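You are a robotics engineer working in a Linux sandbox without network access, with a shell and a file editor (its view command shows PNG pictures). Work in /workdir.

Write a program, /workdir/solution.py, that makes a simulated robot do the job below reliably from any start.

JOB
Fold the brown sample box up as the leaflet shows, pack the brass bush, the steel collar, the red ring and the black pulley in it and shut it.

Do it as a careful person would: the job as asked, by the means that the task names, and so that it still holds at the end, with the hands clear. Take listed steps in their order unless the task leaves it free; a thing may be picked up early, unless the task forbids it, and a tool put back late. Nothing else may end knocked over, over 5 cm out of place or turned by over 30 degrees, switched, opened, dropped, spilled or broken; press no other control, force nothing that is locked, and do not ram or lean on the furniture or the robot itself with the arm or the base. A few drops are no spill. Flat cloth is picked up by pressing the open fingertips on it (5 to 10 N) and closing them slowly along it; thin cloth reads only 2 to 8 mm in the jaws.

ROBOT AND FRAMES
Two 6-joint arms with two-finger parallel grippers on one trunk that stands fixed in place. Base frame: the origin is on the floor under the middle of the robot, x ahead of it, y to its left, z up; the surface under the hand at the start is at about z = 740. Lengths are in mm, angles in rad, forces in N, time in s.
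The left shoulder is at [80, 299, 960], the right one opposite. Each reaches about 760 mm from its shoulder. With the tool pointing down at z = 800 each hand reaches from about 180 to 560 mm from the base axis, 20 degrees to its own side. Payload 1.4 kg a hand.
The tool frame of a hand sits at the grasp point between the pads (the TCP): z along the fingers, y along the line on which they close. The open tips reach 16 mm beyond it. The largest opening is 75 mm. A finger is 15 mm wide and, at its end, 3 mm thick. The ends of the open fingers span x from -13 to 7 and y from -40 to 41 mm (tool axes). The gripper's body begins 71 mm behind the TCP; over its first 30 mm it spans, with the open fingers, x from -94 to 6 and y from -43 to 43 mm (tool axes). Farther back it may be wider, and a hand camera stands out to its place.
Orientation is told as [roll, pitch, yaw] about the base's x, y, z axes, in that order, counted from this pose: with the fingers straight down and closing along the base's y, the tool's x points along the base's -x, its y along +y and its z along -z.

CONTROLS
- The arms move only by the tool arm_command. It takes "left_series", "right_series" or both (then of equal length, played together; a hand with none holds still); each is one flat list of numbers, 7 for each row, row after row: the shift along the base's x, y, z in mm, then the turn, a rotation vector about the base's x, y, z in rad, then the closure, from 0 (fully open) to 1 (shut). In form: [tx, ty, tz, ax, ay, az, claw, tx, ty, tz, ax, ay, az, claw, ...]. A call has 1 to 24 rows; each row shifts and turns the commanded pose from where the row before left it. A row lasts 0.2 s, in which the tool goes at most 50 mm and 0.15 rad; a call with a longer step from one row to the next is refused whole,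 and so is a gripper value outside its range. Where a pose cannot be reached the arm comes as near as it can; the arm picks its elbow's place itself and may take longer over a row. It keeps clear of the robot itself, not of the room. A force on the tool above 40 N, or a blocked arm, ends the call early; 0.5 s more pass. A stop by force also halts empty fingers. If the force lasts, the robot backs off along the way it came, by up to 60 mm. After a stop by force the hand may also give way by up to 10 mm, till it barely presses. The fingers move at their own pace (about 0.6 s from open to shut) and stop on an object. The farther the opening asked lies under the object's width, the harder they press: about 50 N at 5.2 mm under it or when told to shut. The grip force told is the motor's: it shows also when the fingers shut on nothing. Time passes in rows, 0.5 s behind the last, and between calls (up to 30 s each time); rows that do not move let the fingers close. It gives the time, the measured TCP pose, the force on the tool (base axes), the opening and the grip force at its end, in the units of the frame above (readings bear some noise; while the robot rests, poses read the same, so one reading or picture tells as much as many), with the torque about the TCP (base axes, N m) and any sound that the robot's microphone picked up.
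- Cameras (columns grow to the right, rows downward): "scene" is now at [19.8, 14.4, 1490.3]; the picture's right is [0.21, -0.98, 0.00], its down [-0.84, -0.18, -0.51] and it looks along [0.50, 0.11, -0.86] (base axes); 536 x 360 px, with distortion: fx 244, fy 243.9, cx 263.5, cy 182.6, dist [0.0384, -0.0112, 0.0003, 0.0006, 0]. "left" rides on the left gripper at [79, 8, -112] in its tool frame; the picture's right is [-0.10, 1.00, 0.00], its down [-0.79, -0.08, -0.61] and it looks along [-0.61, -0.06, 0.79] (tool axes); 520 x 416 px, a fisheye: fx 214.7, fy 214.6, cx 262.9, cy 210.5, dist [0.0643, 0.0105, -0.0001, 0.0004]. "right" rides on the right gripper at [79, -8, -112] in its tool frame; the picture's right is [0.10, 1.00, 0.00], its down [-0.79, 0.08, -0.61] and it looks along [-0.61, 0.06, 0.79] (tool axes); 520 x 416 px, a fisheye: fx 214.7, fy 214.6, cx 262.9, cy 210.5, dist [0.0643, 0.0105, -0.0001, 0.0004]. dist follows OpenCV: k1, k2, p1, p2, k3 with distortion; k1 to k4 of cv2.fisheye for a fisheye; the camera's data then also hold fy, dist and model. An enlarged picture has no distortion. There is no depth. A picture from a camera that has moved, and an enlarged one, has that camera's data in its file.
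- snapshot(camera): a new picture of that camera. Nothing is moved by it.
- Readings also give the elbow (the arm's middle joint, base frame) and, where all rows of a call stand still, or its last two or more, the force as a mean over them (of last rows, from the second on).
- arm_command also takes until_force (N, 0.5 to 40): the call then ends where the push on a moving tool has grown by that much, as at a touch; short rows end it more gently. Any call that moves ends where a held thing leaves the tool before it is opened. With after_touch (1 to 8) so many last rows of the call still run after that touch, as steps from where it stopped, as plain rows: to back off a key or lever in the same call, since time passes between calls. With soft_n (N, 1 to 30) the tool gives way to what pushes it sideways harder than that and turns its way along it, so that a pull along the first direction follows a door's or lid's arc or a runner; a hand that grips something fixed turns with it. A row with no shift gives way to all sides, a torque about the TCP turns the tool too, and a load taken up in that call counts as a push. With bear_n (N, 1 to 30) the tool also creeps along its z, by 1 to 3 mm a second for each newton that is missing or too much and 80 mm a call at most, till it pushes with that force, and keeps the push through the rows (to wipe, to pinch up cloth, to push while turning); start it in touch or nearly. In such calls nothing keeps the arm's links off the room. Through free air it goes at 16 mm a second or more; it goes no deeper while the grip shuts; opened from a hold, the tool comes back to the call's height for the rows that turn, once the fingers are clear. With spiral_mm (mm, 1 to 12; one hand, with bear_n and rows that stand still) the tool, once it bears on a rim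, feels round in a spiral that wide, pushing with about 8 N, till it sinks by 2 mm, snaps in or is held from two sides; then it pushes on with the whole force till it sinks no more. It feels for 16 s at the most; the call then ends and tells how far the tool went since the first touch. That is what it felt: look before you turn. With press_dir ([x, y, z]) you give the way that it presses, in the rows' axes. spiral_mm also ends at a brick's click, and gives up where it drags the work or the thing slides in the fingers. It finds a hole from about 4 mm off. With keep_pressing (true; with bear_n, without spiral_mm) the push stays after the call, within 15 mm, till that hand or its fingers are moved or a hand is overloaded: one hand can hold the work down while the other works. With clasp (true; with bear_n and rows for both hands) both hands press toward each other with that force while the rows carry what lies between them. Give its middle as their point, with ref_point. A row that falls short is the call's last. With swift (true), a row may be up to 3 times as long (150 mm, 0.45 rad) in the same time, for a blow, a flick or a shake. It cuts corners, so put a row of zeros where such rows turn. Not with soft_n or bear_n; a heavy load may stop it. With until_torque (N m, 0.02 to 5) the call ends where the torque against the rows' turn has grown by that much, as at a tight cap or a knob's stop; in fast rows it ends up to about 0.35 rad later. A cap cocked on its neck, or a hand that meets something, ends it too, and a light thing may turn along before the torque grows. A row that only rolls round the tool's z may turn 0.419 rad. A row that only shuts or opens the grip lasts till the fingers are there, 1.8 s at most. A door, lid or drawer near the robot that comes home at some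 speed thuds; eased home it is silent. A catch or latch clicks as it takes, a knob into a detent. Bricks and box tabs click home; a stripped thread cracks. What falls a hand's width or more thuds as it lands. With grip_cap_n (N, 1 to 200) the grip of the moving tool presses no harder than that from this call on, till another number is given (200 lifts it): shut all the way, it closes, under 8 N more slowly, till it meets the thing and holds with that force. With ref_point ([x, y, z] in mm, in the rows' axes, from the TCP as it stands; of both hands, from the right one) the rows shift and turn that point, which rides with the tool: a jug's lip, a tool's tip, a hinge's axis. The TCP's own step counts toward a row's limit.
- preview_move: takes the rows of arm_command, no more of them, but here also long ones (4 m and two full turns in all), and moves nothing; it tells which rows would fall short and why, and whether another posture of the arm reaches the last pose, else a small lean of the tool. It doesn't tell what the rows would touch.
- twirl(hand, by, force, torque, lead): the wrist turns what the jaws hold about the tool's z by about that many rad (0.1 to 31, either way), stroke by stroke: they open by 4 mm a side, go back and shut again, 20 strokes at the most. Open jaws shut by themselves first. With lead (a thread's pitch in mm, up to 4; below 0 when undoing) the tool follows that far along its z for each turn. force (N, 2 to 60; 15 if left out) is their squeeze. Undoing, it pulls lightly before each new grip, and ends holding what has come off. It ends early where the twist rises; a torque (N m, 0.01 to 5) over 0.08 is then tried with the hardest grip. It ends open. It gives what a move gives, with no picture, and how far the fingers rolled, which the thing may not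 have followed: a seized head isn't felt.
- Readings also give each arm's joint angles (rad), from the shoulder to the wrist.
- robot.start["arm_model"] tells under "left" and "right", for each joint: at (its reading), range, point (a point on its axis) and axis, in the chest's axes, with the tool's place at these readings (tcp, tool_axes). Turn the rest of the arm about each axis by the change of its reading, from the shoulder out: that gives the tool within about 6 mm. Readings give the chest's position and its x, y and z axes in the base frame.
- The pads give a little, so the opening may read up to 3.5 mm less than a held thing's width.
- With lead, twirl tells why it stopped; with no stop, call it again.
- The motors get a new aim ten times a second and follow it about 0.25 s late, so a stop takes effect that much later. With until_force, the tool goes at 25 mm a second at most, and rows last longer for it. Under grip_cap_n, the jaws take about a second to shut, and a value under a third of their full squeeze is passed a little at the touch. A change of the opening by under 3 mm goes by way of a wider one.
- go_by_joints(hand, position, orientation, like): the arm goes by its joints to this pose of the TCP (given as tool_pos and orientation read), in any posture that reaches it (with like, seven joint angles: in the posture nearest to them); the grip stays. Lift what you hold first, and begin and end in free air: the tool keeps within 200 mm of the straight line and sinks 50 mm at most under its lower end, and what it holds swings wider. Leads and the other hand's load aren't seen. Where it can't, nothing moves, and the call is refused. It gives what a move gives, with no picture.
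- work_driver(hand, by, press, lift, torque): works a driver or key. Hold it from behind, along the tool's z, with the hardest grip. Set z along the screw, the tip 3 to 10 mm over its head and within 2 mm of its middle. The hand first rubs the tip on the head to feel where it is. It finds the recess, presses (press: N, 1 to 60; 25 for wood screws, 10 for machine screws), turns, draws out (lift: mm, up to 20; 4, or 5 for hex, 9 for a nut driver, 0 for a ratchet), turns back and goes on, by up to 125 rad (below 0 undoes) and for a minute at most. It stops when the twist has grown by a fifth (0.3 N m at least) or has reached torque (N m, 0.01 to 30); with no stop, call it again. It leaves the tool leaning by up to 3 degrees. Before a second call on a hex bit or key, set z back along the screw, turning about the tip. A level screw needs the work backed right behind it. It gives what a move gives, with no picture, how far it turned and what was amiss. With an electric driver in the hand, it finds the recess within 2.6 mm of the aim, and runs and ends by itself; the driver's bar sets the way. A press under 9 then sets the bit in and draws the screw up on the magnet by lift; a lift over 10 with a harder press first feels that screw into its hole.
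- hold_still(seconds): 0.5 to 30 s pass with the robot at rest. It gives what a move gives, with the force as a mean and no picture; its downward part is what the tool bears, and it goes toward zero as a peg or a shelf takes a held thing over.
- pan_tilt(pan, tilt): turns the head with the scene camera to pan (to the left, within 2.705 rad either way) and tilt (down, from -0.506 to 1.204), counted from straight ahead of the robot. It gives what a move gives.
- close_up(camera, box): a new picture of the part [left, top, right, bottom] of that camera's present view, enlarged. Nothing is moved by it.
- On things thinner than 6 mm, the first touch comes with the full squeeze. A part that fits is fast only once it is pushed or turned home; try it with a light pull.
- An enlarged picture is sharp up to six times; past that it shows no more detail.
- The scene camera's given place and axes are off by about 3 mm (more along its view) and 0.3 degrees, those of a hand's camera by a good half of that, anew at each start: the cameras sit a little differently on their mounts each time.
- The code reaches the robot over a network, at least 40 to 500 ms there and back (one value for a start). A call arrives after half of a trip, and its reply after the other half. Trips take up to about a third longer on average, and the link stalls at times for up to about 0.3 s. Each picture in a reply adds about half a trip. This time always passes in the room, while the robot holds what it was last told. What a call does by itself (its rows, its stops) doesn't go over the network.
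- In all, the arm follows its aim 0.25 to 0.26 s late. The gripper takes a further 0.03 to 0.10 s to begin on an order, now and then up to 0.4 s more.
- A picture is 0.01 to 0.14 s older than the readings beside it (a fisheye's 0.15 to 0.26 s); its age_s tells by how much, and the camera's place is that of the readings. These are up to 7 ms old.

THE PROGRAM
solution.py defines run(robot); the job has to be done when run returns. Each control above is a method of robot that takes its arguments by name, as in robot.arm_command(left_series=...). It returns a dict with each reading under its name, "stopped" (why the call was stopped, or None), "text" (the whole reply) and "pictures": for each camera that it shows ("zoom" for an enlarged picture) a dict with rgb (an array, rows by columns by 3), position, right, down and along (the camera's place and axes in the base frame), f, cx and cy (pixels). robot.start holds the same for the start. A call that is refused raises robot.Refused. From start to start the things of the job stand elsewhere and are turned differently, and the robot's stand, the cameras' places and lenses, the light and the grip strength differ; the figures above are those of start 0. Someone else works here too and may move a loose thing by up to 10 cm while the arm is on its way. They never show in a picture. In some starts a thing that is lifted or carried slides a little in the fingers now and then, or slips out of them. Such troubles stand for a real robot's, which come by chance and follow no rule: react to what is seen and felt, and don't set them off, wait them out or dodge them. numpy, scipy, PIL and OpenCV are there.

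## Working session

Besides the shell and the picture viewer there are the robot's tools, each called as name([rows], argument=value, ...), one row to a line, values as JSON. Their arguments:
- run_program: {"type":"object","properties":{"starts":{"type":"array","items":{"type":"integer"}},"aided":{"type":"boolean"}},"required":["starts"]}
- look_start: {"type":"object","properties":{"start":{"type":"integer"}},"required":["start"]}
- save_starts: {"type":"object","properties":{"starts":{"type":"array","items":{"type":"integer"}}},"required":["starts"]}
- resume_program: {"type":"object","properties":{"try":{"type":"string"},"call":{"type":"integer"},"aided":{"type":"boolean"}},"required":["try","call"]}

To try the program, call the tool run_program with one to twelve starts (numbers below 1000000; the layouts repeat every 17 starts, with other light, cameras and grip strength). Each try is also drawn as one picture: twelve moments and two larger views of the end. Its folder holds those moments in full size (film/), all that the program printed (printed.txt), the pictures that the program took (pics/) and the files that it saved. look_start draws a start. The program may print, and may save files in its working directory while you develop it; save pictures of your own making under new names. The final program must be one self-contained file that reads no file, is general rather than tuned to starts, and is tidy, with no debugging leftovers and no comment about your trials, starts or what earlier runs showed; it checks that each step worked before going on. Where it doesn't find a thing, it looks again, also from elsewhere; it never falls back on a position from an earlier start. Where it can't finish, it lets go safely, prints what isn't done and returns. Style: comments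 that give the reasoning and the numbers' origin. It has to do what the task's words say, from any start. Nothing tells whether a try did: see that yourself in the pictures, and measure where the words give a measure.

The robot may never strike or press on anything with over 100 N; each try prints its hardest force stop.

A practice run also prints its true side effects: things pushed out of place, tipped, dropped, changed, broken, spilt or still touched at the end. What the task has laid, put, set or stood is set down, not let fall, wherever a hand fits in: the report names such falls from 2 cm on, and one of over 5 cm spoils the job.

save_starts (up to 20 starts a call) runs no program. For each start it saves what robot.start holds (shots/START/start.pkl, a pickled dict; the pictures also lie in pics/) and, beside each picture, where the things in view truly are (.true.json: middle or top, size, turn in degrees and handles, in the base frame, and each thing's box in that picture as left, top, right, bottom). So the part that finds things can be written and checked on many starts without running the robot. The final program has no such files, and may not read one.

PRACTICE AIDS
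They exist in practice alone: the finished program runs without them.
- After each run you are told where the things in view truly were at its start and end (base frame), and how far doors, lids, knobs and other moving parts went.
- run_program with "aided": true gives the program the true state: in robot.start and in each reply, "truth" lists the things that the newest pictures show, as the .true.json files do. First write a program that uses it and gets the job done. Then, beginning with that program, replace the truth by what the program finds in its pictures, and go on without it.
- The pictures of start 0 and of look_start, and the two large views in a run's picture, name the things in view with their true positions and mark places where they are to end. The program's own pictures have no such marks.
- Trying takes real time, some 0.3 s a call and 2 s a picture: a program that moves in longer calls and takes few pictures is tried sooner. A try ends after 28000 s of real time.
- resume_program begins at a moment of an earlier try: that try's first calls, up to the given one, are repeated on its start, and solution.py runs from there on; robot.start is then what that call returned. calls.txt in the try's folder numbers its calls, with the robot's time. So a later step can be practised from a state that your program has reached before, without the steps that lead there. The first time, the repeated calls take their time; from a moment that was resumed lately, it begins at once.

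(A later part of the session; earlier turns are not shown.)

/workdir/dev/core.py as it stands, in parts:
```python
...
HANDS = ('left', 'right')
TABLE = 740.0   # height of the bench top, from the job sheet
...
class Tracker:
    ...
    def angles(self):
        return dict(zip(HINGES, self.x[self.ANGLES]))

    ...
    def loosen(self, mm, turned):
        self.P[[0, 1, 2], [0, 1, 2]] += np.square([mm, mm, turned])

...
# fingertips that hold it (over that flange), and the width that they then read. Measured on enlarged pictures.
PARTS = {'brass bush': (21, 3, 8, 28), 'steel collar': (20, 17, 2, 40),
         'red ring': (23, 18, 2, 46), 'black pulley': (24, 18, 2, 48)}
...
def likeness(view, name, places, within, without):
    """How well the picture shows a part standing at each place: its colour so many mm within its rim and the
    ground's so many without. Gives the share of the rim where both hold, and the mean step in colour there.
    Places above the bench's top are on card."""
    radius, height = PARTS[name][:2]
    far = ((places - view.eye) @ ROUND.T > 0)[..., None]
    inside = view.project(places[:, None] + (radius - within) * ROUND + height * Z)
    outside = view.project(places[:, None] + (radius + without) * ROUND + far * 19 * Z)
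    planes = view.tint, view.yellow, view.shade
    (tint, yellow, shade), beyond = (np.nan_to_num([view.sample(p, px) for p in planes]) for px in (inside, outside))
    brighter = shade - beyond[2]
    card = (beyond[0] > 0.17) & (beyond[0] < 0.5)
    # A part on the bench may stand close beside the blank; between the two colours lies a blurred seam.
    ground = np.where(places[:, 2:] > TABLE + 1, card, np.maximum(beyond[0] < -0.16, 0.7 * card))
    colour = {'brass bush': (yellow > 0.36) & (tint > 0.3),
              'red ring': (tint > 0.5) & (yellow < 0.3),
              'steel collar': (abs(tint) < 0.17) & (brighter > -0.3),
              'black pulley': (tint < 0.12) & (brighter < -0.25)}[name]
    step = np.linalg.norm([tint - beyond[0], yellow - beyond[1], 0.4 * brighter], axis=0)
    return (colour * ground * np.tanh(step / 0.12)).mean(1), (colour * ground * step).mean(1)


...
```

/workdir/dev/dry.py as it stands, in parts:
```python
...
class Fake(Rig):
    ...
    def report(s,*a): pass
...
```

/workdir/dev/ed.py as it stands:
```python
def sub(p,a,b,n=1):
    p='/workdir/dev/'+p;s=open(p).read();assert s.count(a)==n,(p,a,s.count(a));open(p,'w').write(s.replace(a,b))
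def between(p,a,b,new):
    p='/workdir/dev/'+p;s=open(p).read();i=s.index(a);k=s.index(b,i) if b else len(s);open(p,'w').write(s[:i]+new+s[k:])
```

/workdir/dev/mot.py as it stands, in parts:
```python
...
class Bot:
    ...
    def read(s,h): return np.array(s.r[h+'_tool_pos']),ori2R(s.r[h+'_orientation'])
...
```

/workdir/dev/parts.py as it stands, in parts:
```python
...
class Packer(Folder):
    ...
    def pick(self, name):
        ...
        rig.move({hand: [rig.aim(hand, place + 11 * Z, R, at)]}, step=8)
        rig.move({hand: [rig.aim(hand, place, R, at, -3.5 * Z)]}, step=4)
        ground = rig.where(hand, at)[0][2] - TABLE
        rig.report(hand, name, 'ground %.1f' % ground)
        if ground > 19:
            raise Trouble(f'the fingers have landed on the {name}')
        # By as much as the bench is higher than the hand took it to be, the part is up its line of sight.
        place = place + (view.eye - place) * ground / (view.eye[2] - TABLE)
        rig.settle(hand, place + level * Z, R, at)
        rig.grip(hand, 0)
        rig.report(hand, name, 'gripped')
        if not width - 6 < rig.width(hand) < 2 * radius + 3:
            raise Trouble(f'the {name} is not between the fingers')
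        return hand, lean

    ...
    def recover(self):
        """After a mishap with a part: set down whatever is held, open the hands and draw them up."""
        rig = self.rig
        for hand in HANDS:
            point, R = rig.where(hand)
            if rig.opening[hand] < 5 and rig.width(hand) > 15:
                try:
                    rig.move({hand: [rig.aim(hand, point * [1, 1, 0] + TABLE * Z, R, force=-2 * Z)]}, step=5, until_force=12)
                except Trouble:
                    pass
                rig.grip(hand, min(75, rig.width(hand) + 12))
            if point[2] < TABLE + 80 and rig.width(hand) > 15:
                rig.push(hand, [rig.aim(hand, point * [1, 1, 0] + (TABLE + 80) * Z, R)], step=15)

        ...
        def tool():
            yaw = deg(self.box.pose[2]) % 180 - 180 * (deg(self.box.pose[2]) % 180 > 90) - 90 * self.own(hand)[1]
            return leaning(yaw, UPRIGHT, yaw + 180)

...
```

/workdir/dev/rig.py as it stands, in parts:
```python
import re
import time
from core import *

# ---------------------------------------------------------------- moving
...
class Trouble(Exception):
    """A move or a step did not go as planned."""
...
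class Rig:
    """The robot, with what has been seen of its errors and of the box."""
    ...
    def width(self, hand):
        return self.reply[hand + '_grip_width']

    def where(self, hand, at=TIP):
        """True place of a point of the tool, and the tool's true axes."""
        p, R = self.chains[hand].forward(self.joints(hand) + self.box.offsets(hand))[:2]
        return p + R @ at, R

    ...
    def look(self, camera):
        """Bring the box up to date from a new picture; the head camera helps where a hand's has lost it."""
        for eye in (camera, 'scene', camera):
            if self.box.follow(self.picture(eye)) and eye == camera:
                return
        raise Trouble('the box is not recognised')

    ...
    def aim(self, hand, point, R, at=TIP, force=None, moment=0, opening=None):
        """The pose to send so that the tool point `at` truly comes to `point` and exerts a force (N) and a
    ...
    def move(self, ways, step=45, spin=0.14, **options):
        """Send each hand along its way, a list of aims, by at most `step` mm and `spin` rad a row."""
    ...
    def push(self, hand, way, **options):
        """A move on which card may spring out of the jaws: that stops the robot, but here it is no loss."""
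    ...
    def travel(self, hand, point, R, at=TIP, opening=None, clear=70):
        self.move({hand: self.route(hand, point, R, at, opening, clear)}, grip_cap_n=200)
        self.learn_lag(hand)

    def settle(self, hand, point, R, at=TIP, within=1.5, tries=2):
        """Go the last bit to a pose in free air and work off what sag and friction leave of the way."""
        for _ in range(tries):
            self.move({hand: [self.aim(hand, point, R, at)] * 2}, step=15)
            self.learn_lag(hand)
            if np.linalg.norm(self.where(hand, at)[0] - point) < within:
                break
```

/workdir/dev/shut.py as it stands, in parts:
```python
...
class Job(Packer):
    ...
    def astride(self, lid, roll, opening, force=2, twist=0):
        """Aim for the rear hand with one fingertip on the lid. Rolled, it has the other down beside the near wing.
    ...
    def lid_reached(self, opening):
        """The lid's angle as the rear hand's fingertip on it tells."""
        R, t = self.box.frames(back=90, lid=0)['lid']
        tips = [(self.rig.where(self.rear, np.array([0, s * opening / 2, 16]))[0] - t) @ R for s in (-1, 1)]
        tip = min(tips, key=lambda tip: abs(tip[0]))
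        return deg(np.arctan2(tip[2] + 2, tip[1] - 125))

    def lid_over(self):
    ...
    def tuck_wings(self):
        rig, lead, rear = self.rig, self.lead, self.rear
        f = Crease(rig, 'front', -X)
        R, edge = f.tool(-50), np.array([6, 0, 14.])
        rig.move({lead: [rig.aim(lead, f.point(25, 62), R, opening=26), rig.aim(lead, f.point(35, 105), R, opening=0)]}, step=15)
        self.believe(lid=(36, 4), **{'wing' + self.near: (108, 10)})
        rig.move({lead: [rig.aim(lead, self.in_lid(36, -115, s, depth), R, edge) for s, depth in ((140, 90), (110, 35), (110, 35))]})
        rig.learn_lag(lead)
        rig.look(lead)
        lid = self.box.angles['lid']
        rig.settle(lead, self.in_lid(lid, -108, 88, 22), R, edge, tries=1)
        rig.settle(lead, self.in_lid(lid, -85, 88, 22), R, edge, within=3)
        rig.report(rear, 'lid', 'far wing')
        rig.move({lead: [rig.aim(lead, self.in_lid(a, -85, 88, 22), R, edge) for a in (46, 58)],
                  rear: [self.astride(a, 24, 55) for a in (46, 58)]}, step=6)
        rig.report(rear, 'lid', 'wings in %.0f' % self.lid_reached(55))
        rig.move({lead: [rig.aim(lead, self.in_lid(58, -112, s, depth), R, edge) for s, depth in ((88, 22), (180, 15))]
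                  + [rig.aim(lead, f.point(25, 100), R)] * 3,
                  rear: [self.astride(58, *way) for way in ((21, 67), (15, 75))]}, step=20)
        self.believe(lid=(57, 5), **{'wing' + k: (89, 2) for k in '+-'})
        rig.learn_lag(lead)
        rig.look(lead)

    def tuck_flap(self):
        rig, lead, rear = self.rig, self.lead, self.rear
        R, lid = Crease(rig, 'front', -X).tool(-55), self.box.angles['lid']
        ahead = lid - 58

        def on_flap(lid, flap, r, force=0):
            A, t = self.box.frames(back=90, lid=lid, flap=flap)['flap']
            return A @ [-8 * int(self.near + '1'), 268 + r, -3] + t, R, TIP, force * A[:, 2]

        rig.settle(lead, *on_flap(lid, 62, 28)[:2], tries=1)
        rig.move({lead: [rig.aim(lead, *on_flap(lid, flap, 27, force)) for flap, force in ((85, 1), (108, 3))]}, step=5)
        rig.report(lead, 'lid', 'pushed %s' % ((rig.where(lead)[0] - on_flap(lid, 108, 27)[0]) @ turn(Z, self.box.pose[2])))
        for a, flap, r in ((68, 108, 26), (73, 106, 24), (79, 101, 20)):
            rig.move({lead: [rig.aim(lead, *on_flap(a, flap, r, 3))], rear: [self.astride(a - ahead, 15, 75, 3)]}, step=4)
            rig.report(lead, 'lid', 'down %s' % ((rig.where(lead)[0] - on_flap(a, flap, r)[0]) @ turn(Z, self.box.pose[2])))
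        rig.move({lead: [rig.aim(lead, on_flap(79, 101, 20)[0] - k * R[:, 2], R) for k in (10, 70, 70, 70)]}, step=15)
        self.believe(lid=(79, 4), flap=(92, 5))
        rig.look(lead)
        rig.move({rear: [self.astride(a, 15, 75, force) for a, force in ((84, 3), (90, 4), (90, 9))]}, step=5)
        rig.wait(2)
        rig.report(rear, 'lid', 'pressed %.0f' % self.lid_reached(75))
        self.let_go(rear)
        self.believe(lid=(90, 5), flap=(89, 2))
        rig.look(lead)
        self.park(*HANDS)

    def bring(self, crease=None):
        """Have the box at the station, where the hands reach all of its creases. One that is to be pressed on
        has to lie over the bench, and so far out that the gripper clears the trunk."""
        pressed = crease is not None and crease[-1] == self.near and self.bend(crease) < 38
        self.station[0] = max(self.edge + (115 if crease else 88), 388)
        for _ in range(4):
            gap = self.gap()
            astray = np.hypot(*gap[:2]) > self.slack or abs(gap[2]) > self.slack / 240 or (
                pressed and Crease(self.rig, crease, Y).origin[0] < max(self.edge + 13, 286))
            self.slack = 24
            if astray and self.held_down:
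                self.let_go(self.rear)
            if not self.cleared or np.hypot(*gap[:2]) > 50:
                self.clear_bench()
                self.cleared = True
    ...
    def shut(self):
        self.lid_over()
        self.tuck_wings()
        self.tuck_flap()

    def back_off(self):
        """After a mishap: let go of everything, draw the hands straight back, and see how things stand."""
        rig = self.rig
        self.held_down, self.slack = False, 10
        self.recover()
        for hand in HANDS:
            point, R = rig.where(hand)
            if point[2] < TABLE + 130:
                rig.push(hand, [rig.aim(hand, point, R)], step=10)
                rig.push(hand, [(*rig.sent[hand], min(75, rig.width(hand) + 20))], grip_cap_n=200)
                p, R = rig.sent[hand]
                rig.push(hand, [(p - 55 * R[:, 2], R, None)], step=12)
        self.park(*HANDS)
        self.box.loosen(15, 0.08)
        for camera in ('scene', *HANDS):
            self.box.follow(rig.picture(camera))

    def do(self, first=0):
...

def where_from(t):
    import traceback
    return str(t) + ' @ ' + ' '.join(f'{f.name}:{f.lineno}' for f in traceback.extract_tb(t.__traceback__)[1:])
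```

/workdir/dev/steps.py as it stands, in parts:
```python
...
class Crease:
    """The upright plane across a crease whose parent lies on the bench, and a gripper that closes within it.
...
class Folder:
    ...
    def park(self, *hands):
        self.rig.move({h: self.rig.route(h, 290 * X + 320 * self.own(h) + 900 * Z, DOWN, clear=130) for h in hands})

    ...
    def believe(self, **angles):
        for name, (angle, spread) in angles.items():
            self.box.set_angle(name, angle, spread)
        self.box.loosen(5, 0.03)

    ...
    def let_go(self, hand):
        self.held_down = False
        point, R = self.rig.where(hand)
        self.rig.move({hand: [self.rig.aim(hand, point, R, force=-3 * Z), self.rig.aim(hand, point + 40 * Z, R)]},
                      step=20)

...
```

View /workdir/v/a.png

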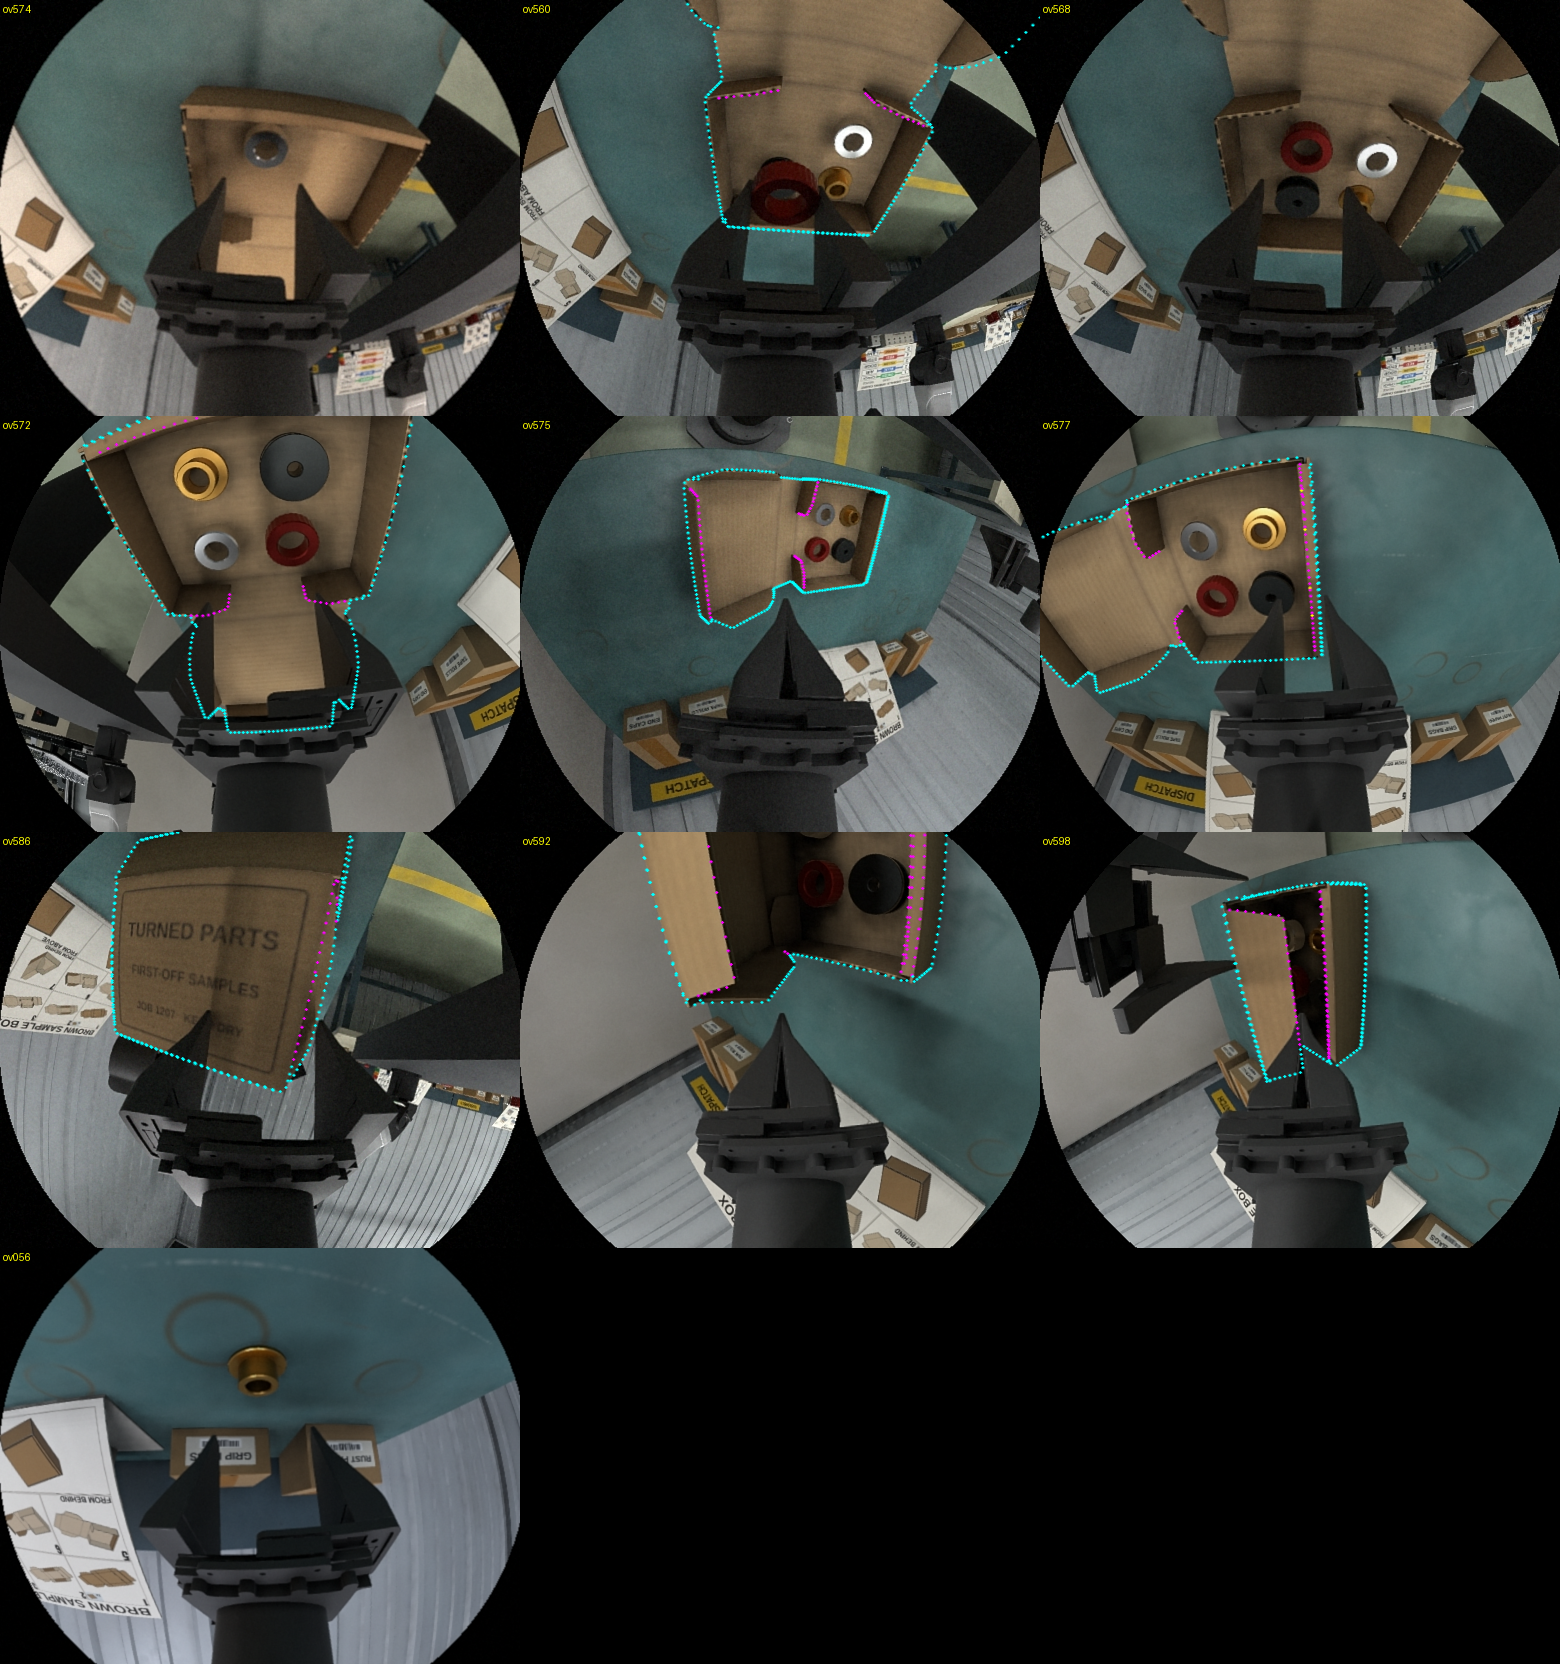

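```bash
cd /workdir/dev; python3 - <<'E'
from ed import *
sub('core.py','''    card = (beyond[0] > 0.17) & (beyond[0] < 0.5)
''','''    card, boxed = (beyond[0] > 0.17) & (beyond[0] < 0.5), places[:, 2:] > TABLE + 1
''')
sub('core.py','''np.where(places[:, 2:] > TABLE + 1, card,''','''np.where(boxed, card,''')
sub('core.py','''    colour = {'brass bush\'''','''    # Steel and the pulley's glossy top mirror the room; in the box, their grey alone sets them off.
    colour = {'brass bush\'''')
sub('core.py','(brighter > -0.3)','(brighter > -0.3 - 0.6 * boxed)')
sub('core.py','(brighter < -0.25)','(brighter < -0.25 + 0.25 * boxed)')
sub('parts.py','''        rig.settle(hand, place + level * Z, R, at)
''','''        # Leaning fingers have to reach past its middle, or they would squeeze it out.
        rig.settle(hand, place + level * Z + 7 * R[:, 2] * [1, 1, 0], R, at)
''')
sub('shut.py','''        rig.report(rear, 'lid', 'wings in %.0f' % self.lid_reached(55))
''','''        rig.report(rear, 'lid', 'wings in %.0f' % self.lid_reached(55))
        # A wing that stands on its side wall stops the lid at about 42 degrees.
        if self.lid_reached(55) < 50:
            self.believe(lid=(28, 10), back=(60, 20), **{'wing' + k: (80, 4) for k in '+-'})
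            raise Trouble('the wings do not go in')
''')
sub('shut.py','''        rig.report(rear, 'lid', 'pressed %.0f' % self.lid_reached(75))
        self.let_go(rear)
        self.believe(lid=(90, 5), flap=(89, 2))
        rig.look(lead)
        self.park(*HANDS)
''','''        rig.report(rear, 'lid', 'pressed %.0f' % self.lid_reached(75))
        pressed = self.lid_reached(75)
        self.let_go(rear)
        self.believe(lid=(90, 5) if pressed > 83 else (68, 12), flap=(89, 2) if pressed > 83 else (82, 6))
        rig.look(lead)
        if min(pressed, self.box.angles['lid'] + 3) < 83:
            raise Trouble('the flap does not go in')
        self.park(*HANDS)

    def regain_lid(self):
        """Put the hands back to where tuck_wings leaves them, at a lid whose wings are in already."""
        rig, f = self.rig, Crease(self.rig, 'front', -X)
        rig.travel(self.lead, f.point(25, 100), f.tool(-50), opening=0, clear=120)
        self.believe(lid=(self.box.angles['lid'], 10))
        rig.look(self.lead)
        lid = self.box.angles['lid']
        p, R, _ = self.astride(lid, 15, 75, 0)
        rig.travel(self.rear, p - 35 * R[:, 2], R, 0 * Z, 75, clear=190)
        rig.move({self.rear: [self.astride(lid, 15, 75)]}, step=6)
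''')
sub('shut.py','''        self.lid_over()
        self.tuck_wings()
        self.tuck_flap()
''','''        if self.box.angles['lid'] < 48:
            self.lid_over()
            self.tuck_wings()
        else:
            self.regain_lid()
        self.tuck_flap()
''')
between('shut.py','        self.recover()\n        for hand in HANDS:','        self.box.loosen(15, 0.08)','''        with suppress(Trouble):
            self.recover()
        for hand in HANDS:
            point, R = rig.where(hand)
            if point[2] < TABLE + 160:
                with suppress(Trouble):
                    rig.push(hand, [rig.aim(hand, point, R)], step=10)
                with suppress(Trouble):
                    rig.push(hand, [(*rig.sent[hand], min(75, rig.width(hand) + 20))], grip_cap_n=200)
                    p, R = rig.sent[hand]
                    rig.push(hand, [(p - 55 * R[:, 2], R, None)], step=12)
        for hand in HANDS:
            with suppress(Trouble):
                self.park(hand)
''')
sub('rig.py','import time\n','import time\nfrom contextlib import suppress\n')
sub('parts.py','''                try:
                    rig.move({hand: [rig.aim(hand, point * [1, 1, 0] + TABLE * Z, R, force=-2 * Z)]}, step=5, until_force=12)
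                except Trouble:
                    pass
''','''                with suppress(Trouble):
                    rig.move({hand: [rig.aim(hand, point * [1, 1, 0] + TABLE * Z, R, force=-2 * Z)]}, step=5, until_force=12)
''')
E
cat > build.py <<'E'
"""dev modules -> one file without the dev calls"""
import re,sys
parts=[]
for f in ('core','rig','steps','parts','shut'):
    s=open(f'/workdir/dev/{f}.py').read()
    s=s.split('\n\ndef where_from')[0]
    s=re.sub(r'^(from|import) .*\n','',s,flags=re.M)
    s=re.sub(r'^ *(self\.)?rig\.(report|snap|note_part|say)\(.*\n','',s,flags=re.M)
    parts.append(s.strip('\n'))
head=open('/workdir/dev/head.txt').read();tail=open('/workdir/dev/tail.txt').read()
open(sys.argv[1],'w').write(head+'\n'+'\n\n\n'.join(parts)+'\n\n\n'+tail)
E
cat > head.txt <<'E'
"""Folds the brown sample box, packs the four turned parts into it and shuts it."""
import re
import time
from contextlib import suppress

import cv2
import numpy as np
from scipy.spatial import cKDTree
from scipy.spatial.transform import Rotation
E
cat > tail.txt <<'E'
def run(robot):
    job = Job(Rig(robot))
    try:
        job.do()
    except Trouble as trouble:
        job.back_off()
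        print('Not finished:', trouble)
E
python3 build.py /tmp/sol.py; python3 -m pyflakes /tmp/sol.py 2>&1 | head; python3 -c "import ast;ast.parse(open('/tmp/sol.py').read())"; wc /tmp/sol.py; python3 dry.py shut
```

```text
python3.13: No module named pyflakes
 1744 11737 90578 /tmp/sol.py
     345 355 365 375 385 395 405 415 425 435 445
shut
 -60  ok  ok  ok  ok  ok  ok  ok  ok   .   .   . 
 -30  ok  ok  ok  ok  ok  ok  ok  ok   .   .   . 
   0  ok  ok  ok  ok  ok  ok  ok  ok  ok   .   . 
  30  ok  ok  ok  ok  ok  ok  ok  ok  ok   .   . 
  60  ok  ok  ok  ok  ok  ok  ok  ok  ok   .   . 
```

run_program(starts=[108,109,110,111,112,113,114,115,116,117,118,122], aided=true)

```text
start 108: the program ran to its end; ended at 1040 s after 629 calls; force stops 0; side effects: none; picture: runs/085_start108/film.png
truly, at the start (base frame, mm): brown sample box middle [472.0, -99.0, 741.0], turned 176.0 degrees; brass bush middle [430.0, 256.0, 750.0], turned 109.0 degrees; brown sample box inside top [472.0, -101.0, 743.0], turned 176.0 degrees; steel collar middle [669.0, -344.0, 748.0], turned -65.0 degrees; red ring middle [498.0, -455.0, 749.0], turned 100.0 degrees; black pulley middle [582.0, 360.0, 749.0], turned 106.0 degrees; brown sample box right back ear middle [349.0, -190.0, 741.0], turned to 0.0 degrees (shut 90.0, open 0.0); brown sample box right front ear middle [365.0, 12.0, 741.0], turned to -0.0 degrees (shut 90.0, open 0.0); brown sample box right lid wing middle [351.0, -290.0, 741.0], turned to 0.0 degrees (shut 90.0, open 0.0); brown sample box right side middle [356.0, -90.0, 741.0], turned to 0.0 degrees (shut 90.0, open 0.0); brown sample box back wall middle [464.0, -200.0, 741.0], turned to -0.0 degrees (shut 90.0, open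 0.0); brown sample box lid middle [457.0, -295.0, 741.0], turned to 0.0 degrees (shut 90.0, open 0.0); brown sample box inner wall middle [484.0, 56.0, 741.0], turned to 0.0 degrees (shut 90.0, open 0.0); brown sample box wall top middle [482.0, 29.0, 741.0], turned to -0.0 degrees (shut 90.0, open 0.0); brown sample box front wall middle [480.0, 1.0, 741.0], turned to -0.0 degrees (shut 90.0, open 0.0); brown sample box lid flap middle [450.0, -385.0, 741.0], turned to 0.0 degrees (shut 90.0, open 0.0)
truly, at the end (base frame, mm): brown sample box inside top [386.0, 12.0, 743.0], turned -177.0 degrees; brown sample box wall top middle [382.0, 87.0, 790.0], turned to 79.6 degrees (shut 90.0, open 0.0); brown sample box front wall middle [382.0, 90.0, 766.0], turned to 89.5 degrees (shut 90.0, open 0.0); brown sample box inner wall middle [382.0, 83.0, 767.0], turned to 99.4 degrees (shut 90.0, open 0.0); brown sample box back wall middle [391.0, -63.0, 766.0], turned to 90.5 degrees (shut 90.0, open 0.0); brown sample box right side middle [295.0, 8.0, 766.0], turned to 89.5 degrees (shut 90.0, open 0.0); brown sample box right lid wing middle [299.0, 6.0, 768.0], turned to 87.8 degrees (shut 90.0, open 0.0); brown sample box lid middle [387.0, 9.0, 786.0], turned to 92.2 degrees (shut 90.0, open 0.0); brown sample box left side middle [478.0, 19.0, 766.0], turned to 89.5 degrees (shut 90.0, open 0.0)
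truly, parts that move: brown sample box right back ear turns from 90 (shut) to 0 (open) degrees: 0 at the start, -5.3 to 135.1 on the way, 90 at the end; brown sample box right front ear turns from 90 (shut) to 0 (open) degrees: -0 at the start, -5.2 to 137.8 on the way, 89.6 at the end; brown sample box right lid wing turns from 90 (shut) to 0 (open) degrees: 0 at the start, 0 to 136.4 on the way, 87.8 at the end; brown sample box right side turns from 90 (shut) to 0 (open) degrees: 0 at the start, 0 to 138.2 on the way, 89.5 at the end; brown sample box back wall turns from 90 (shut) to 0 (open) degrees: -0 at the start, -2 to 90.5 on the way, 90.5 at the end; brown sample box lid turns from 90 (shut) to 0 (open) degrees: 0 at the start, -1.7 to 92.2 on the way, 92.2 at the end; brown sample box inner wall turns from 90 (shut) to 0 (open) degrees: 0 at the start, 0 to 108.2 on the way, 99.4 at the end; brown sample box wall top turns from 90 (shut) to 0 (open) degrees: -0 at the start, -0.1 to 96.6 on the way, 79.6 at the end

start 109: the program ran to its end; ended at 1268 s after 627 calls; force stops 0; side effects: none; picture: runs/085_start109/film.png
truly, at the start (base frame, mm): brown sample box middle [399.0, -6.0, 741.0], turned 162.0 degrees; brass bush middle [635.0, 208.0, 750.0], turned -150.0 degrees; brown sample box inside top [399.0, -8.0, 743.0], turned 162.0 degrees; steel collar middle [315.0, -366.0, 748.0], turned -100.0 degrees; red ring middle [278.0, -453.0, 749.0], turned -47.0 degrees; black pulley middle [450.0, 275.0, 749.0], turned 121.0 degrees; brown sample box right front ear middle [320.0, 127.0, 741.0], turned to -0.0 degrees (shut 90.0, open 0.0); brown sample box right side middle [289.0, 29.0, 741.0], turned to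 0.0 degrees (shut 90.0, open 0.0); brown sample box front wall middle [430.0, 90.0, 741.0], turned to -0.0 degrees (shut 90.0, open 0.0); brown sample box wall top middle [438.0, 116.0, 741.0], turned to -0.0 degrees (shut 90.0, open 0.0); brown sample box inner wall middle [446.0, 141.0, 741.0], turned to 0.0 degrees (shut 90.0, open 0.0); brown sample box right lid wing middle [238.0, -164.0, 741.0], turned to 0.0 degrees (shut 90.0, open 0.0); brown sample box lid middle [339.0, -193.0, 741.0], turned to 0.0 degrees (shut 90.0, open 0.0); brown sample box right back ear middle [259.0, -66.0, 741.0], turned to 0.0 degrees (shut 90.0, open 0.0); brown sample box back wall middle [368.0, -102.0, 741.0], turned to -0.0 degrees (shut 90.0, open 0.0); brown sample box lid flap middle [312.0, -280.0, 741.0], turned to 0.0 degrees (shut 90.0, open 0.0)
truly, at the end (base frame, mm): brown sample box inside top [390.0, 6.0, 743.0], turned -180.0 degrees; brown sample box wall top middle [390.0, 81.0, 790.0], turned to 81.7 degrees (shut 90.0, open 0.0); brown sample box front wall middle [390.0, 84.0, 766.0], turned to 89.5 degrees (shut 90.0, open 0.0); brown sample box inner wall middle [390.0, 77.0, 767.0], turned to 97.4 degrees (shut 90.0, open 0.0); brown sample box back wall middle [390.0, -69.0, 766.0], turned to 90.5 degrees (shut 90.0, open 0.0); brown sample box right side middle [298.0, 7.0, 766.0], turned to 89.5 degrees (shut 90.0, open 0.0); brown sample box right lid wing middle [302.0, 5.0, 768.0], turned to 87.8 degrees (shut 90.0, open 0.0); brown sample box lid middle [390.0, 3.0, 786.0], turned to 92.2 degrees (shut 90.0, open 0.0); brown sample box left side middle [482.0, 7.0, 766.0], turned to 89.5 degrees (shut 90.0, open 0.0)
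truly, parts that move: brown sample box right front ear turns from 90 (shut) to 0 (open) degrees: -0 at the start, -5.1 to 137.2 on the way, 89.6 at the end; brown sample box right side turns from 90 (shut) to 0 (open) degrees: 0 at the start, 0 to 138.1 on the way, 89.5 at the end; brown sample box front wall turns from 90 (shut) to 0 (open) degrees: -0 at the start, -1.4 to 89.9 on the way, 89.5 at the end; brown sample box wall top turns from 90 (shut) to 0 (open) degrees: -0 at the start, -0.1 to 108.5 on the way, 81.7 at the end; brown sample box inner wall turns from 90 (shut) to 0 (open) degrees: 0 at the start, 0 to 109.6 on the way, 97.4 at the end; brown sample box right lid wing turns from 90 (shut) to 0 (open) degrees: 0 at the start, 0 to 135.7 on the way, 87.8 at the end; brown sample box lid turns from 90 (shut) to 0 (open) degrees: 0 at the start, -1.9 to 92.2 on the way, 92.2 at the end; brown sample box right back ear turns from 90 (shut) to 0 (open) degrees: 0 at the start, -5.2 to 135.7 on the way, 90 at the end

start 110: the program ran to its end; ended at 1137 s after 616 calls; force stops 0; side effects: none; picture: runs/085_start110/film.png
truly, at the start (base frame, mm): brown sample box middle [317.0, 218.0, 741.0], turned 179.0 degrees; brass bush middle [292.0, 491.0, 750.0], turned -33.0 degrees; brown sample box inside top [317.0, 217.0, 743.0], turned 179.0 degrees; steel collar middle [443.0, -172.0, 748.0], turned -105.0 degrees; red ring middle [325.0, -188.0, 749.0], turned -96.0 degrees; black pulley middle [549.0, 380.0, 749.0], turned -53.0 degrees; brown sample box lid middle [312.0, 22.0, 741.0], turned to 0.0 degrees (shut 90.0, open 0.0); brown sample box front wall middle [319.0, 319.0, 741.0], turned to -0.0 degrees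 (shut 90.0, open 0.0); brown sample box right lid wing middle [207.0, 22.0, 741.0], turned to 0.0 degrees (shut 90.0, open 0.0); brown sample box wall top middle [320.0, 346.0, 741.0], turned to -0.0 degrees (shut 90.0, open 0.0); brown sample box lid flap middle [310.0, -69.0, 741.0], turned to 0.0 degrees (shut 90.0, open 0.0); brown sample box inner wall middle [320.0, 373.0, 741.0], turned to 0.0 degrees (shut 90.0, open 0.0); brown sample box left front ear middle [435.0, 318.0, 741.0], turned to -0.0 degrees (shut 90.0, open 0.0); brown sample box back wall middle [314.0, 118.0, 741.0], turned to -0.0 degrees (shut 90.0, open 0.0); brown sample box left side middle [432.0, 216.0, 741.0], turned to 0.0 degrees (shut 90.0, open 0.0); brown sample box right back ear middle [199.0, 121.0, 741.0], turned to 0.0 degrees (shut 90.0, open 0.0)
truly, at the end (base frame, mm): brown sample box inside top [387.0, 2.0, 743.0], turned 178.0 degrees; brown sample box wall top middle [390.0, 77.0, 790.0], turned to 78.9 degrees (shut 90.0, open 0.0); brown sample box front wall middle [390.0, 80.0, 766.0], turned to 89.5 degrees (shut 90.0, open 0.0); brown sample box inner wall middle [390.0, 73.0, 767.0], turned to 100.1 degrees (shut 90.0, open 0.0); brown sample box back wall middle [384.0, -73.0, 766.0], turned to 90.5 degrees (shut 90.0, open 0.0); brown sample box right side middle [296.0, 7.0, 766.0], turned to 89.5 degrees (shut 90.0, open 0.0); brown sample box right lid wing middle [299.0, 4.0, 768.0], turned to 87.8 degrees (shut 90.0, open 0.0); brown sample box lid middle [387.0, -1.0, 786.0], turned to 92.2 degrees (shut 90.0, open 0.0); brown sample box left side middle [479.0, 0.0, 766.0], turned to 89.5 degrees (shut 90.0, open 0.0); box leaflet middle [714.0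, 170.0, 873.0], turned -90.0 degrees
truly, parts that move: brown sample box lid turns from 90 (shut) to 0 (open) degrees: 0 at the start, -1.7 to 92.2 on the way, 92.2 at the end; brown sample box front wall turns from 90 (shut) to 0 (open) degrees: -0 at the start, -1.2 to 89.9 on the way, 89.5 at the end; brown sample box right lid wing turns from 90 (shut) to 0 (open) degrees: 0 at the start, 0 to 139.5 on the way, 87.8 at the end; brown sample box wall top turns from 90 (shut) to 0 (open) degrees: -0 at the start, -0.1 to 89.2 on the way, 78.9 at the end; brown sample box lid flap turns from 90 (shut) to 0 (open) degrees: 0 at the start, 0 to 139.7 on the way, 88.1 at the end; brown sample box inner wall turns from 90 (shut) to 0 (open) degrees: 0 at the start, -1.5 to 109.3 on the way, 100.1 at the end; brown sample box left front ear turns from 90 (shut) to 0 (open) degrees: -0 at the start, -6.2 to 137.8 on the way, 89.6 at the end; brown sample box back wall turns from 90 (shut) to 0 (open) degrees: -0 at the start, -1.9 to 90.5 on the way, 90.5 at the end

start 111: the program ran to its end; ended at 1007 s after 600 calls; force stops 0; side effects: none; picture: runs/085_start111/film.png
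truly, at the start (base frame, mm): brown sample box middle [445.0, 135.0, 741.0], turned 178.0 degrees; brass bush middle [498.0, 405.0, 750.0], turned -80.0 degrees; brown sample box inside top [445.0, 133.0, 743.0], turned 178.0 degrees; steel collar middle [605.0, -277.0, 748.0], turned -62.0 degrees; red ring middle [363.0, -305.0, 749.0], turned 108.0 degrees; black pulley middle [575.0, 349.0, 749.0], turned -104.0 degrees; brown sample box right front ear middle [332.0, 240.0, 741.0], turned to -0.0 degrees (shut 90.0, open 0.0); brown sample box right lid wing middle [334.0, -62.0, 741.0], turned to 0.0 degrees (shut 90.0, open 0.0); brown sample box right side middle [329.0, 138.0, 741.0], turned to 0.0 degrees (shut 90.0, open 0.0); brown sample box right back ear middle [327.0, 38.0, 741.0], turned to 0.0 degrees (shut 90.0, open 0.0); brown sample box front wall middle [448.0, 235.0, 741.0], turned to -0.0 degrees (shut 90.0, open 0.0); brown sample box wall top middle [448.0, 263.0, 741.0], turned to -0.0 degrees (shut 90.0, open 0.0); brown sample box inner wall middle [449.0, 290.0, 741.0], turned to 0.0 degrees (shut 90.0, open 0.0); brown sample box lid middle [440.0, -61.0, 741.0], turned to 0.0 degrees (shut 90.0, open 0.0); brown sample box back wall middle [442.0, 34.0, 741.0], turned to -0.0 degrees (shut 90.0, open 0.0); brown sample box lid flap middle [437.0, -152.0, 741.0], turned to 0.0 degrees (shut 90.0, open 0.0)
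truly, at the end (base frame, mm): brown sample box middle [384.0, 13.0, 741.0], turned -177.0 degrees; brass bush middle [413.0, 48.0, 753.0], turned 178.0 degrees; brown sample box inside top [384.0, 11.0, 743.0], turned -177.0 degrees; steel collar middle [336.0, -340.0, 748.0], turned -103.0 degrees; red ring middle [426.0, -358.0, 749.0], turned 117.0 degrees; black pulley middle [346.0, 40.0, 752.0], turned -137.0 degrees; brown sample box lid flap middle [396.0, -234.0, 838.0], turned to 80.0 degrees (shut 90.0, open 0.0); brown sample box right lid wing middle [302.0, -173.0, 808.0], turned to 78.5 degrees (shut 90.0, open 0.0); brown sample box lid middle [393.0, -173.0, 790.0], turned to -1.5 degrees (shut 90.0, open 0.0); brown sample box left lid wing middle [483.0, -164.0, 808.0], turned to 78.8 degrees (shut 90.0, open 0.0); brown sample box wall top middle [380.0, 86.0, 790.0], turned to 81.4 degrees (shut 90.0, open 0.0); brown sample box right back ear middle [323.0, -68.0, 766.0], turned to 81.1 degrees (shut 90.0, open 0.0); brown sample box front wall middle [380.0, 89.0, 766.0], turned to 89.5 degrees (shut 90.0, open 0.0); brown sample box back wall middle [389.0, -86.0, 752.0], turned to 24.9 degrees (shut 90.0, open 0.0); brown sample box inner wall middle [381.0, 82.0, 767.0], turned to 97.6 degrees (shut 90.0, open 0.0); brown sample box left back ear middle [453.0, -61.0, 766.0], turned to 81.1 degrees (shut 90.0, open 0.0)
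truly, parts that move: brown sample box right front ear turns from 90 (shut) to 0 (open) degrees: -0 at the start, -7.2 to 137.6 on the way, 89.6 at the end; brown sample box right lid wing turns from 90 (shut) to 0 (open) degrees: 0 at the start, 0 to 139.1 on the way, 78.5 at the end; brown sample box right side turns from 90 (shut) to 0 (open) degrees: 0 at the start, 0 to 139.6 on the way, 88.7 at the end; brown sample box right back ear turns from 90 (shut) to 0 (open) degrees: 0 at the start, -7.4 to 135.3 on the way, 81.1 at the end; brown sample box front wall turns from 90 (shut) to 0 (open) degrees: -0 at the start, -0.3 to 91.3 on the way, 89.5 at the end; brown sample box wall top turns from 90 (shut) to 0 (open) degrees: -0 at the start, -0.2 to 114.1 on the way, 81.4 at the end; brown sample box inner wall turns from 90 (shut) to 0 (open) degrees: 0 at the start, 0 to 108.3 on the way, 97.6 at the end; brown sample box lid turns from 90 (shut) to 0 (open) degrees: 0 at the start, -1.8 to 11.4 on the way, -1.5 at the end

start 112: the program ran to its end; ended at 816 s after 499 calls; force stops 0; side effects: sample box front is still touched; sample box inner is still touched; sample box lid is still touched; picture: runs/085_start112/film.png
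truly, at the start (base frame, mm): brown sample box middle [325.0, 171.0, 741.0], turned 160.0 degrees; brass bush middle [602.0, 380.0, 750.0], turned 170.0 degrees; brown sample box inside top [324.0, 169.0, 743.0], turned 160.0 degrees; steel collar middle [348.0, -210.0, 748.0], turned -79.0 degrees; red ring middle [425.0, -268.0, 749.0], turned -60.0 degrees; black pulley middle [412.0, 460.0, 749.0], turned 145.0 degrees; brown sample box lid middle [257.0, -14.0, 741.0], turned to 0.0 degrees (shut 90.0, open 0.0); brown sample box lid flap middle [226.0, -99.0, 741.0], turned to 0.0 degrees (shut 90.0, open 0.0); brown sample box left lid wing middle [355.0, -53.0, 741.0], turned to 0.0 degrees (shut 90.0, open 0.0); brown sample box back wall middle [290.0, 76.0, 741.0], turned to -0.0 degrees (shut 90.0, open 0.0); brown sample box right lid wing middle [157.0, 20.0, 741.0], turned to 0.0 degrees (shut 90.0, open 0.0); brown sample box left back ear middle [399.0, 37.0, 741.0], turned to 0.0 degrees (shut 90.0, open 0.0); brown sample box right front ear middle [252.0, 307.0, 741.0], turned to -0.0 degrees (shut 90.0, open 0.0); brown sample box front wall middle [359.0, 265.0, 741.0], turned to -0.0 degrees (shut 90.0, open 0.0); brown sample box wall top middle [369.0, 291.0, 741.0], turned to -0.0 degrees (shut 90.0, open 0.0); brown sample box right side middle [216.0, 211.0, 741.0], turned to 0.0 degrees (shut 90.0, open 0.0)
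truly, at the end (base frame, mm): brown sample box middle [400.0, 22.0, 744.0], turned 179.0 degrees; brass bush middle [308.0, 433.0, 750.0], turned -134.0 degrees; brown sample box inside top [400.0, 20.0, 745.0], turned 179.0 degrees; steel collar middle [376.0, -339.0, 748.0], turned -105.0 degrees; red ring middle [440.0, -397.0, 749.0], turned -81.0 degrees; black pulley middle [412.0, 460.0, 749.0], turned 145.0 degrees; brown sample box inner wall middle [401.0, 83.0, 776.0], turned to 105.3 degrees (shut 90.0, open 0.0); brown sample box front wall middle [401.0, 98.0, 769.0], turned to 88.4 degrees (shut 90.0, open 0.0); brown sample box wall top middle [401.0, 96.0, 795.0], turned to 48.9 degrees (shut 90.0, open 0.0); brown sample box lid flap middle [394.0, -266.0, 742.0], turned to 1.0 degrees (shut 90.0, open 0.0); brown sample box lid middle [396.0, -175.0, 741.0], turned to 0.9 degrees (shut 90.0, open 0.0); brown sample box right front ear middle [338.0, 96.0, 770.0], turned to 89.4 degrees (shut 90.0, open 0.0); brown sample box right side middle [307.0, 23.0, 768.0], turned to 87.5 degrees (shut 90.0, open 0.0); brown sample box right lid wing middle [291.0, -176.0, 742.0], turned to 0.3 degrees (shut 90.0, open 0.0); brown sample box left side middle [493.0, 19.0, 768.0], turned to 87.5 degrees (shut 90.0, open 0.0); brown sample box left lid wing middle [501.0, -180.0, 742.0], turned to 0.4 degrees (shut 90.0, open 0.0)
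truly, parts that move: brown sample box lid turns from 90 (shut) to 0 (open) degrees: 0 at the start, -0.1 to 3.8 on the way, 0.9 at the end; brown sample box lid flap turns from 90 (shut) to 0 (open) degrees: 0 at the start, 0 to 4.7 on the way, 1 at the end; brown sample box left lid wing turns from 90 (shut) to 0 (open) degrees: 0 at the start, 0 to 0.4 on the way, 0.4 at the end; brown sample box back wall turns from 90 (shut) to 0 (open) degrees: -0 at the start, -1.9 to 0.5 on the way, -0 at the end; brown sample box right lid wing turns from 90 (shut) to 0 (open) degrees: 0 at the start, 0 to 0.3 on the way, 0.3 at the end; brown sample box left back ear turns from 90 (shut) to 0 (open) degrees: 0 at the start, -6.8 to 136 on the way, 76 at the end; brown sample box right front ear turns from 90 (shut) to 0 (open) degrees: -0 at the start, -4.1 to 137.6 on the way, 89.4 at the end; brown sample box front wall turns from 90 (shut) to 0 (open) degrees: -0 at the start, -0.2 to 93.2 on the way, 88.4 at the end

start 113: the program ran to its end; ended at 1077 s after 639 calls; force stops 0; side effects: none; picture: runs/085_start113/film.png
truly, at the start (base frame, mm): brown sample box middle [439.0, -64.0, 741.0], turned 21.0 degrees; brass bush middle [475.0, 361.0, 750.0], turned -2.0 degrees; brown sample box inside top [438.0, -62.0, 743.0], turned 21.0 degrees; steel collar middle [533.0, -351.0, 748.0], turned -146.0 degrees; red ring middle [325.0, -337.0, 749.0], turned 52.0 degrees; black pulley middle [552.0, 215.0, 749.0], turned -129.0 degrees; brown sample box left front ear middle [367.0, -201.0, 741.0], turned to -0.0 degrees (shut 90.0, open 0.0); brown sample box left side middle [331.0, -105.0, 741.0], turned to 0.0 degrees (shut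 90.0, open 0.0); brown sample box left lid wing middle [270.0, 86.0, 741.0], turned to 0.0 degrees (shut 90.0, open 0.0); brown sample box lid middle [370.0, 120.0, 741.0], turned to 0.0 degrees (shut 90.0, open 0.0); brown sample box lid flap middle [338.0, 205.0, 741.0], turned to 0.0 degrees (shut 90.0, open 0.0); brown sample box front wall middle [474.0, -158.0, 741.0], turned to -0.0 degrees (shut 90.0, open 0.0); brown sample box wall top middle [484.0, -184.0, 741.0], turned to -0.0 degrees (shut 90.0, open 0.0); brown sample box inner wall middle [493.0, -209.0, 741.0], turned to 0.0 degrees (shut 90.0, open 0.0); brown sample box back wall middle [404.0, 30.0, 741.0], turned to -0.0 degrees (shut 90.0, open 0.0); brown sample box left back ear middle [296.0, -11.0, 741.0], turned to 0.0 degrees (shut 90.0, open 0.0)
truly, at the end (base frame, mm): brown sample box middle [470.0, -96.0, 741.0], turned 2.0 degrees; brass bush middle [431.0, -56.0, 753.0], turned -99.0 degrees; brown sample box inside top [470.0, -94.0, 743.0], turned 2.0 degrees; steel collar middle [501.0, -128.0, 751.0], turned -97.0 degrees; red ring middle [435.0, -127.0, 752.0], turned 149.0 degrees; black pulley middle [497.0, -62.0, 752.0], turned 152.0 degrees; brown sample box wall top middle [472.0, -170.0, 790.0], turned to 80.4 degrees (shut 90.0, open 0.0); brown sample box front wall middle [472.0, -173.0, 766.0], turned to 89.5 degrees (shut 90.0, open 0.0); brown sample box inner wall middle [472.0, -166.0, 767.0], turned to 98.6 degrees (shut 90.0, open 0.0); brown sample box right side middle [562.0, -93.0, 766.0], turned to 88.7 degrees (shut 90.0, open 0.0); brown sample box left side middle [378.0, -99.0, 766.0], turned to 88.6 degrees (shut 90.0, open 0.0); brown sample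 box right back ear middle [532.0, -19.0, 766.0], turned to 85.5 degrees (shut 90.0, open 0.0); brown sample box left back ear middle [402.0, -23.0, 766.0], turned to 85.4 degrees (shut 90.0, open 0.0); brown sample box back wall middle [467.0, -3.0, 759.0], turned to 46.7 degrees (shut 90.0, open 0.0); brown sample box right lid wing middle [556.0, 27.0, 852.0], turned to 78.7 degrees (shut 90.0, open 0.0); brown sample box lid middle [465.0, 40.0, 843.0], turned to 21.6 degrees (shut 90.0, open 0.0)
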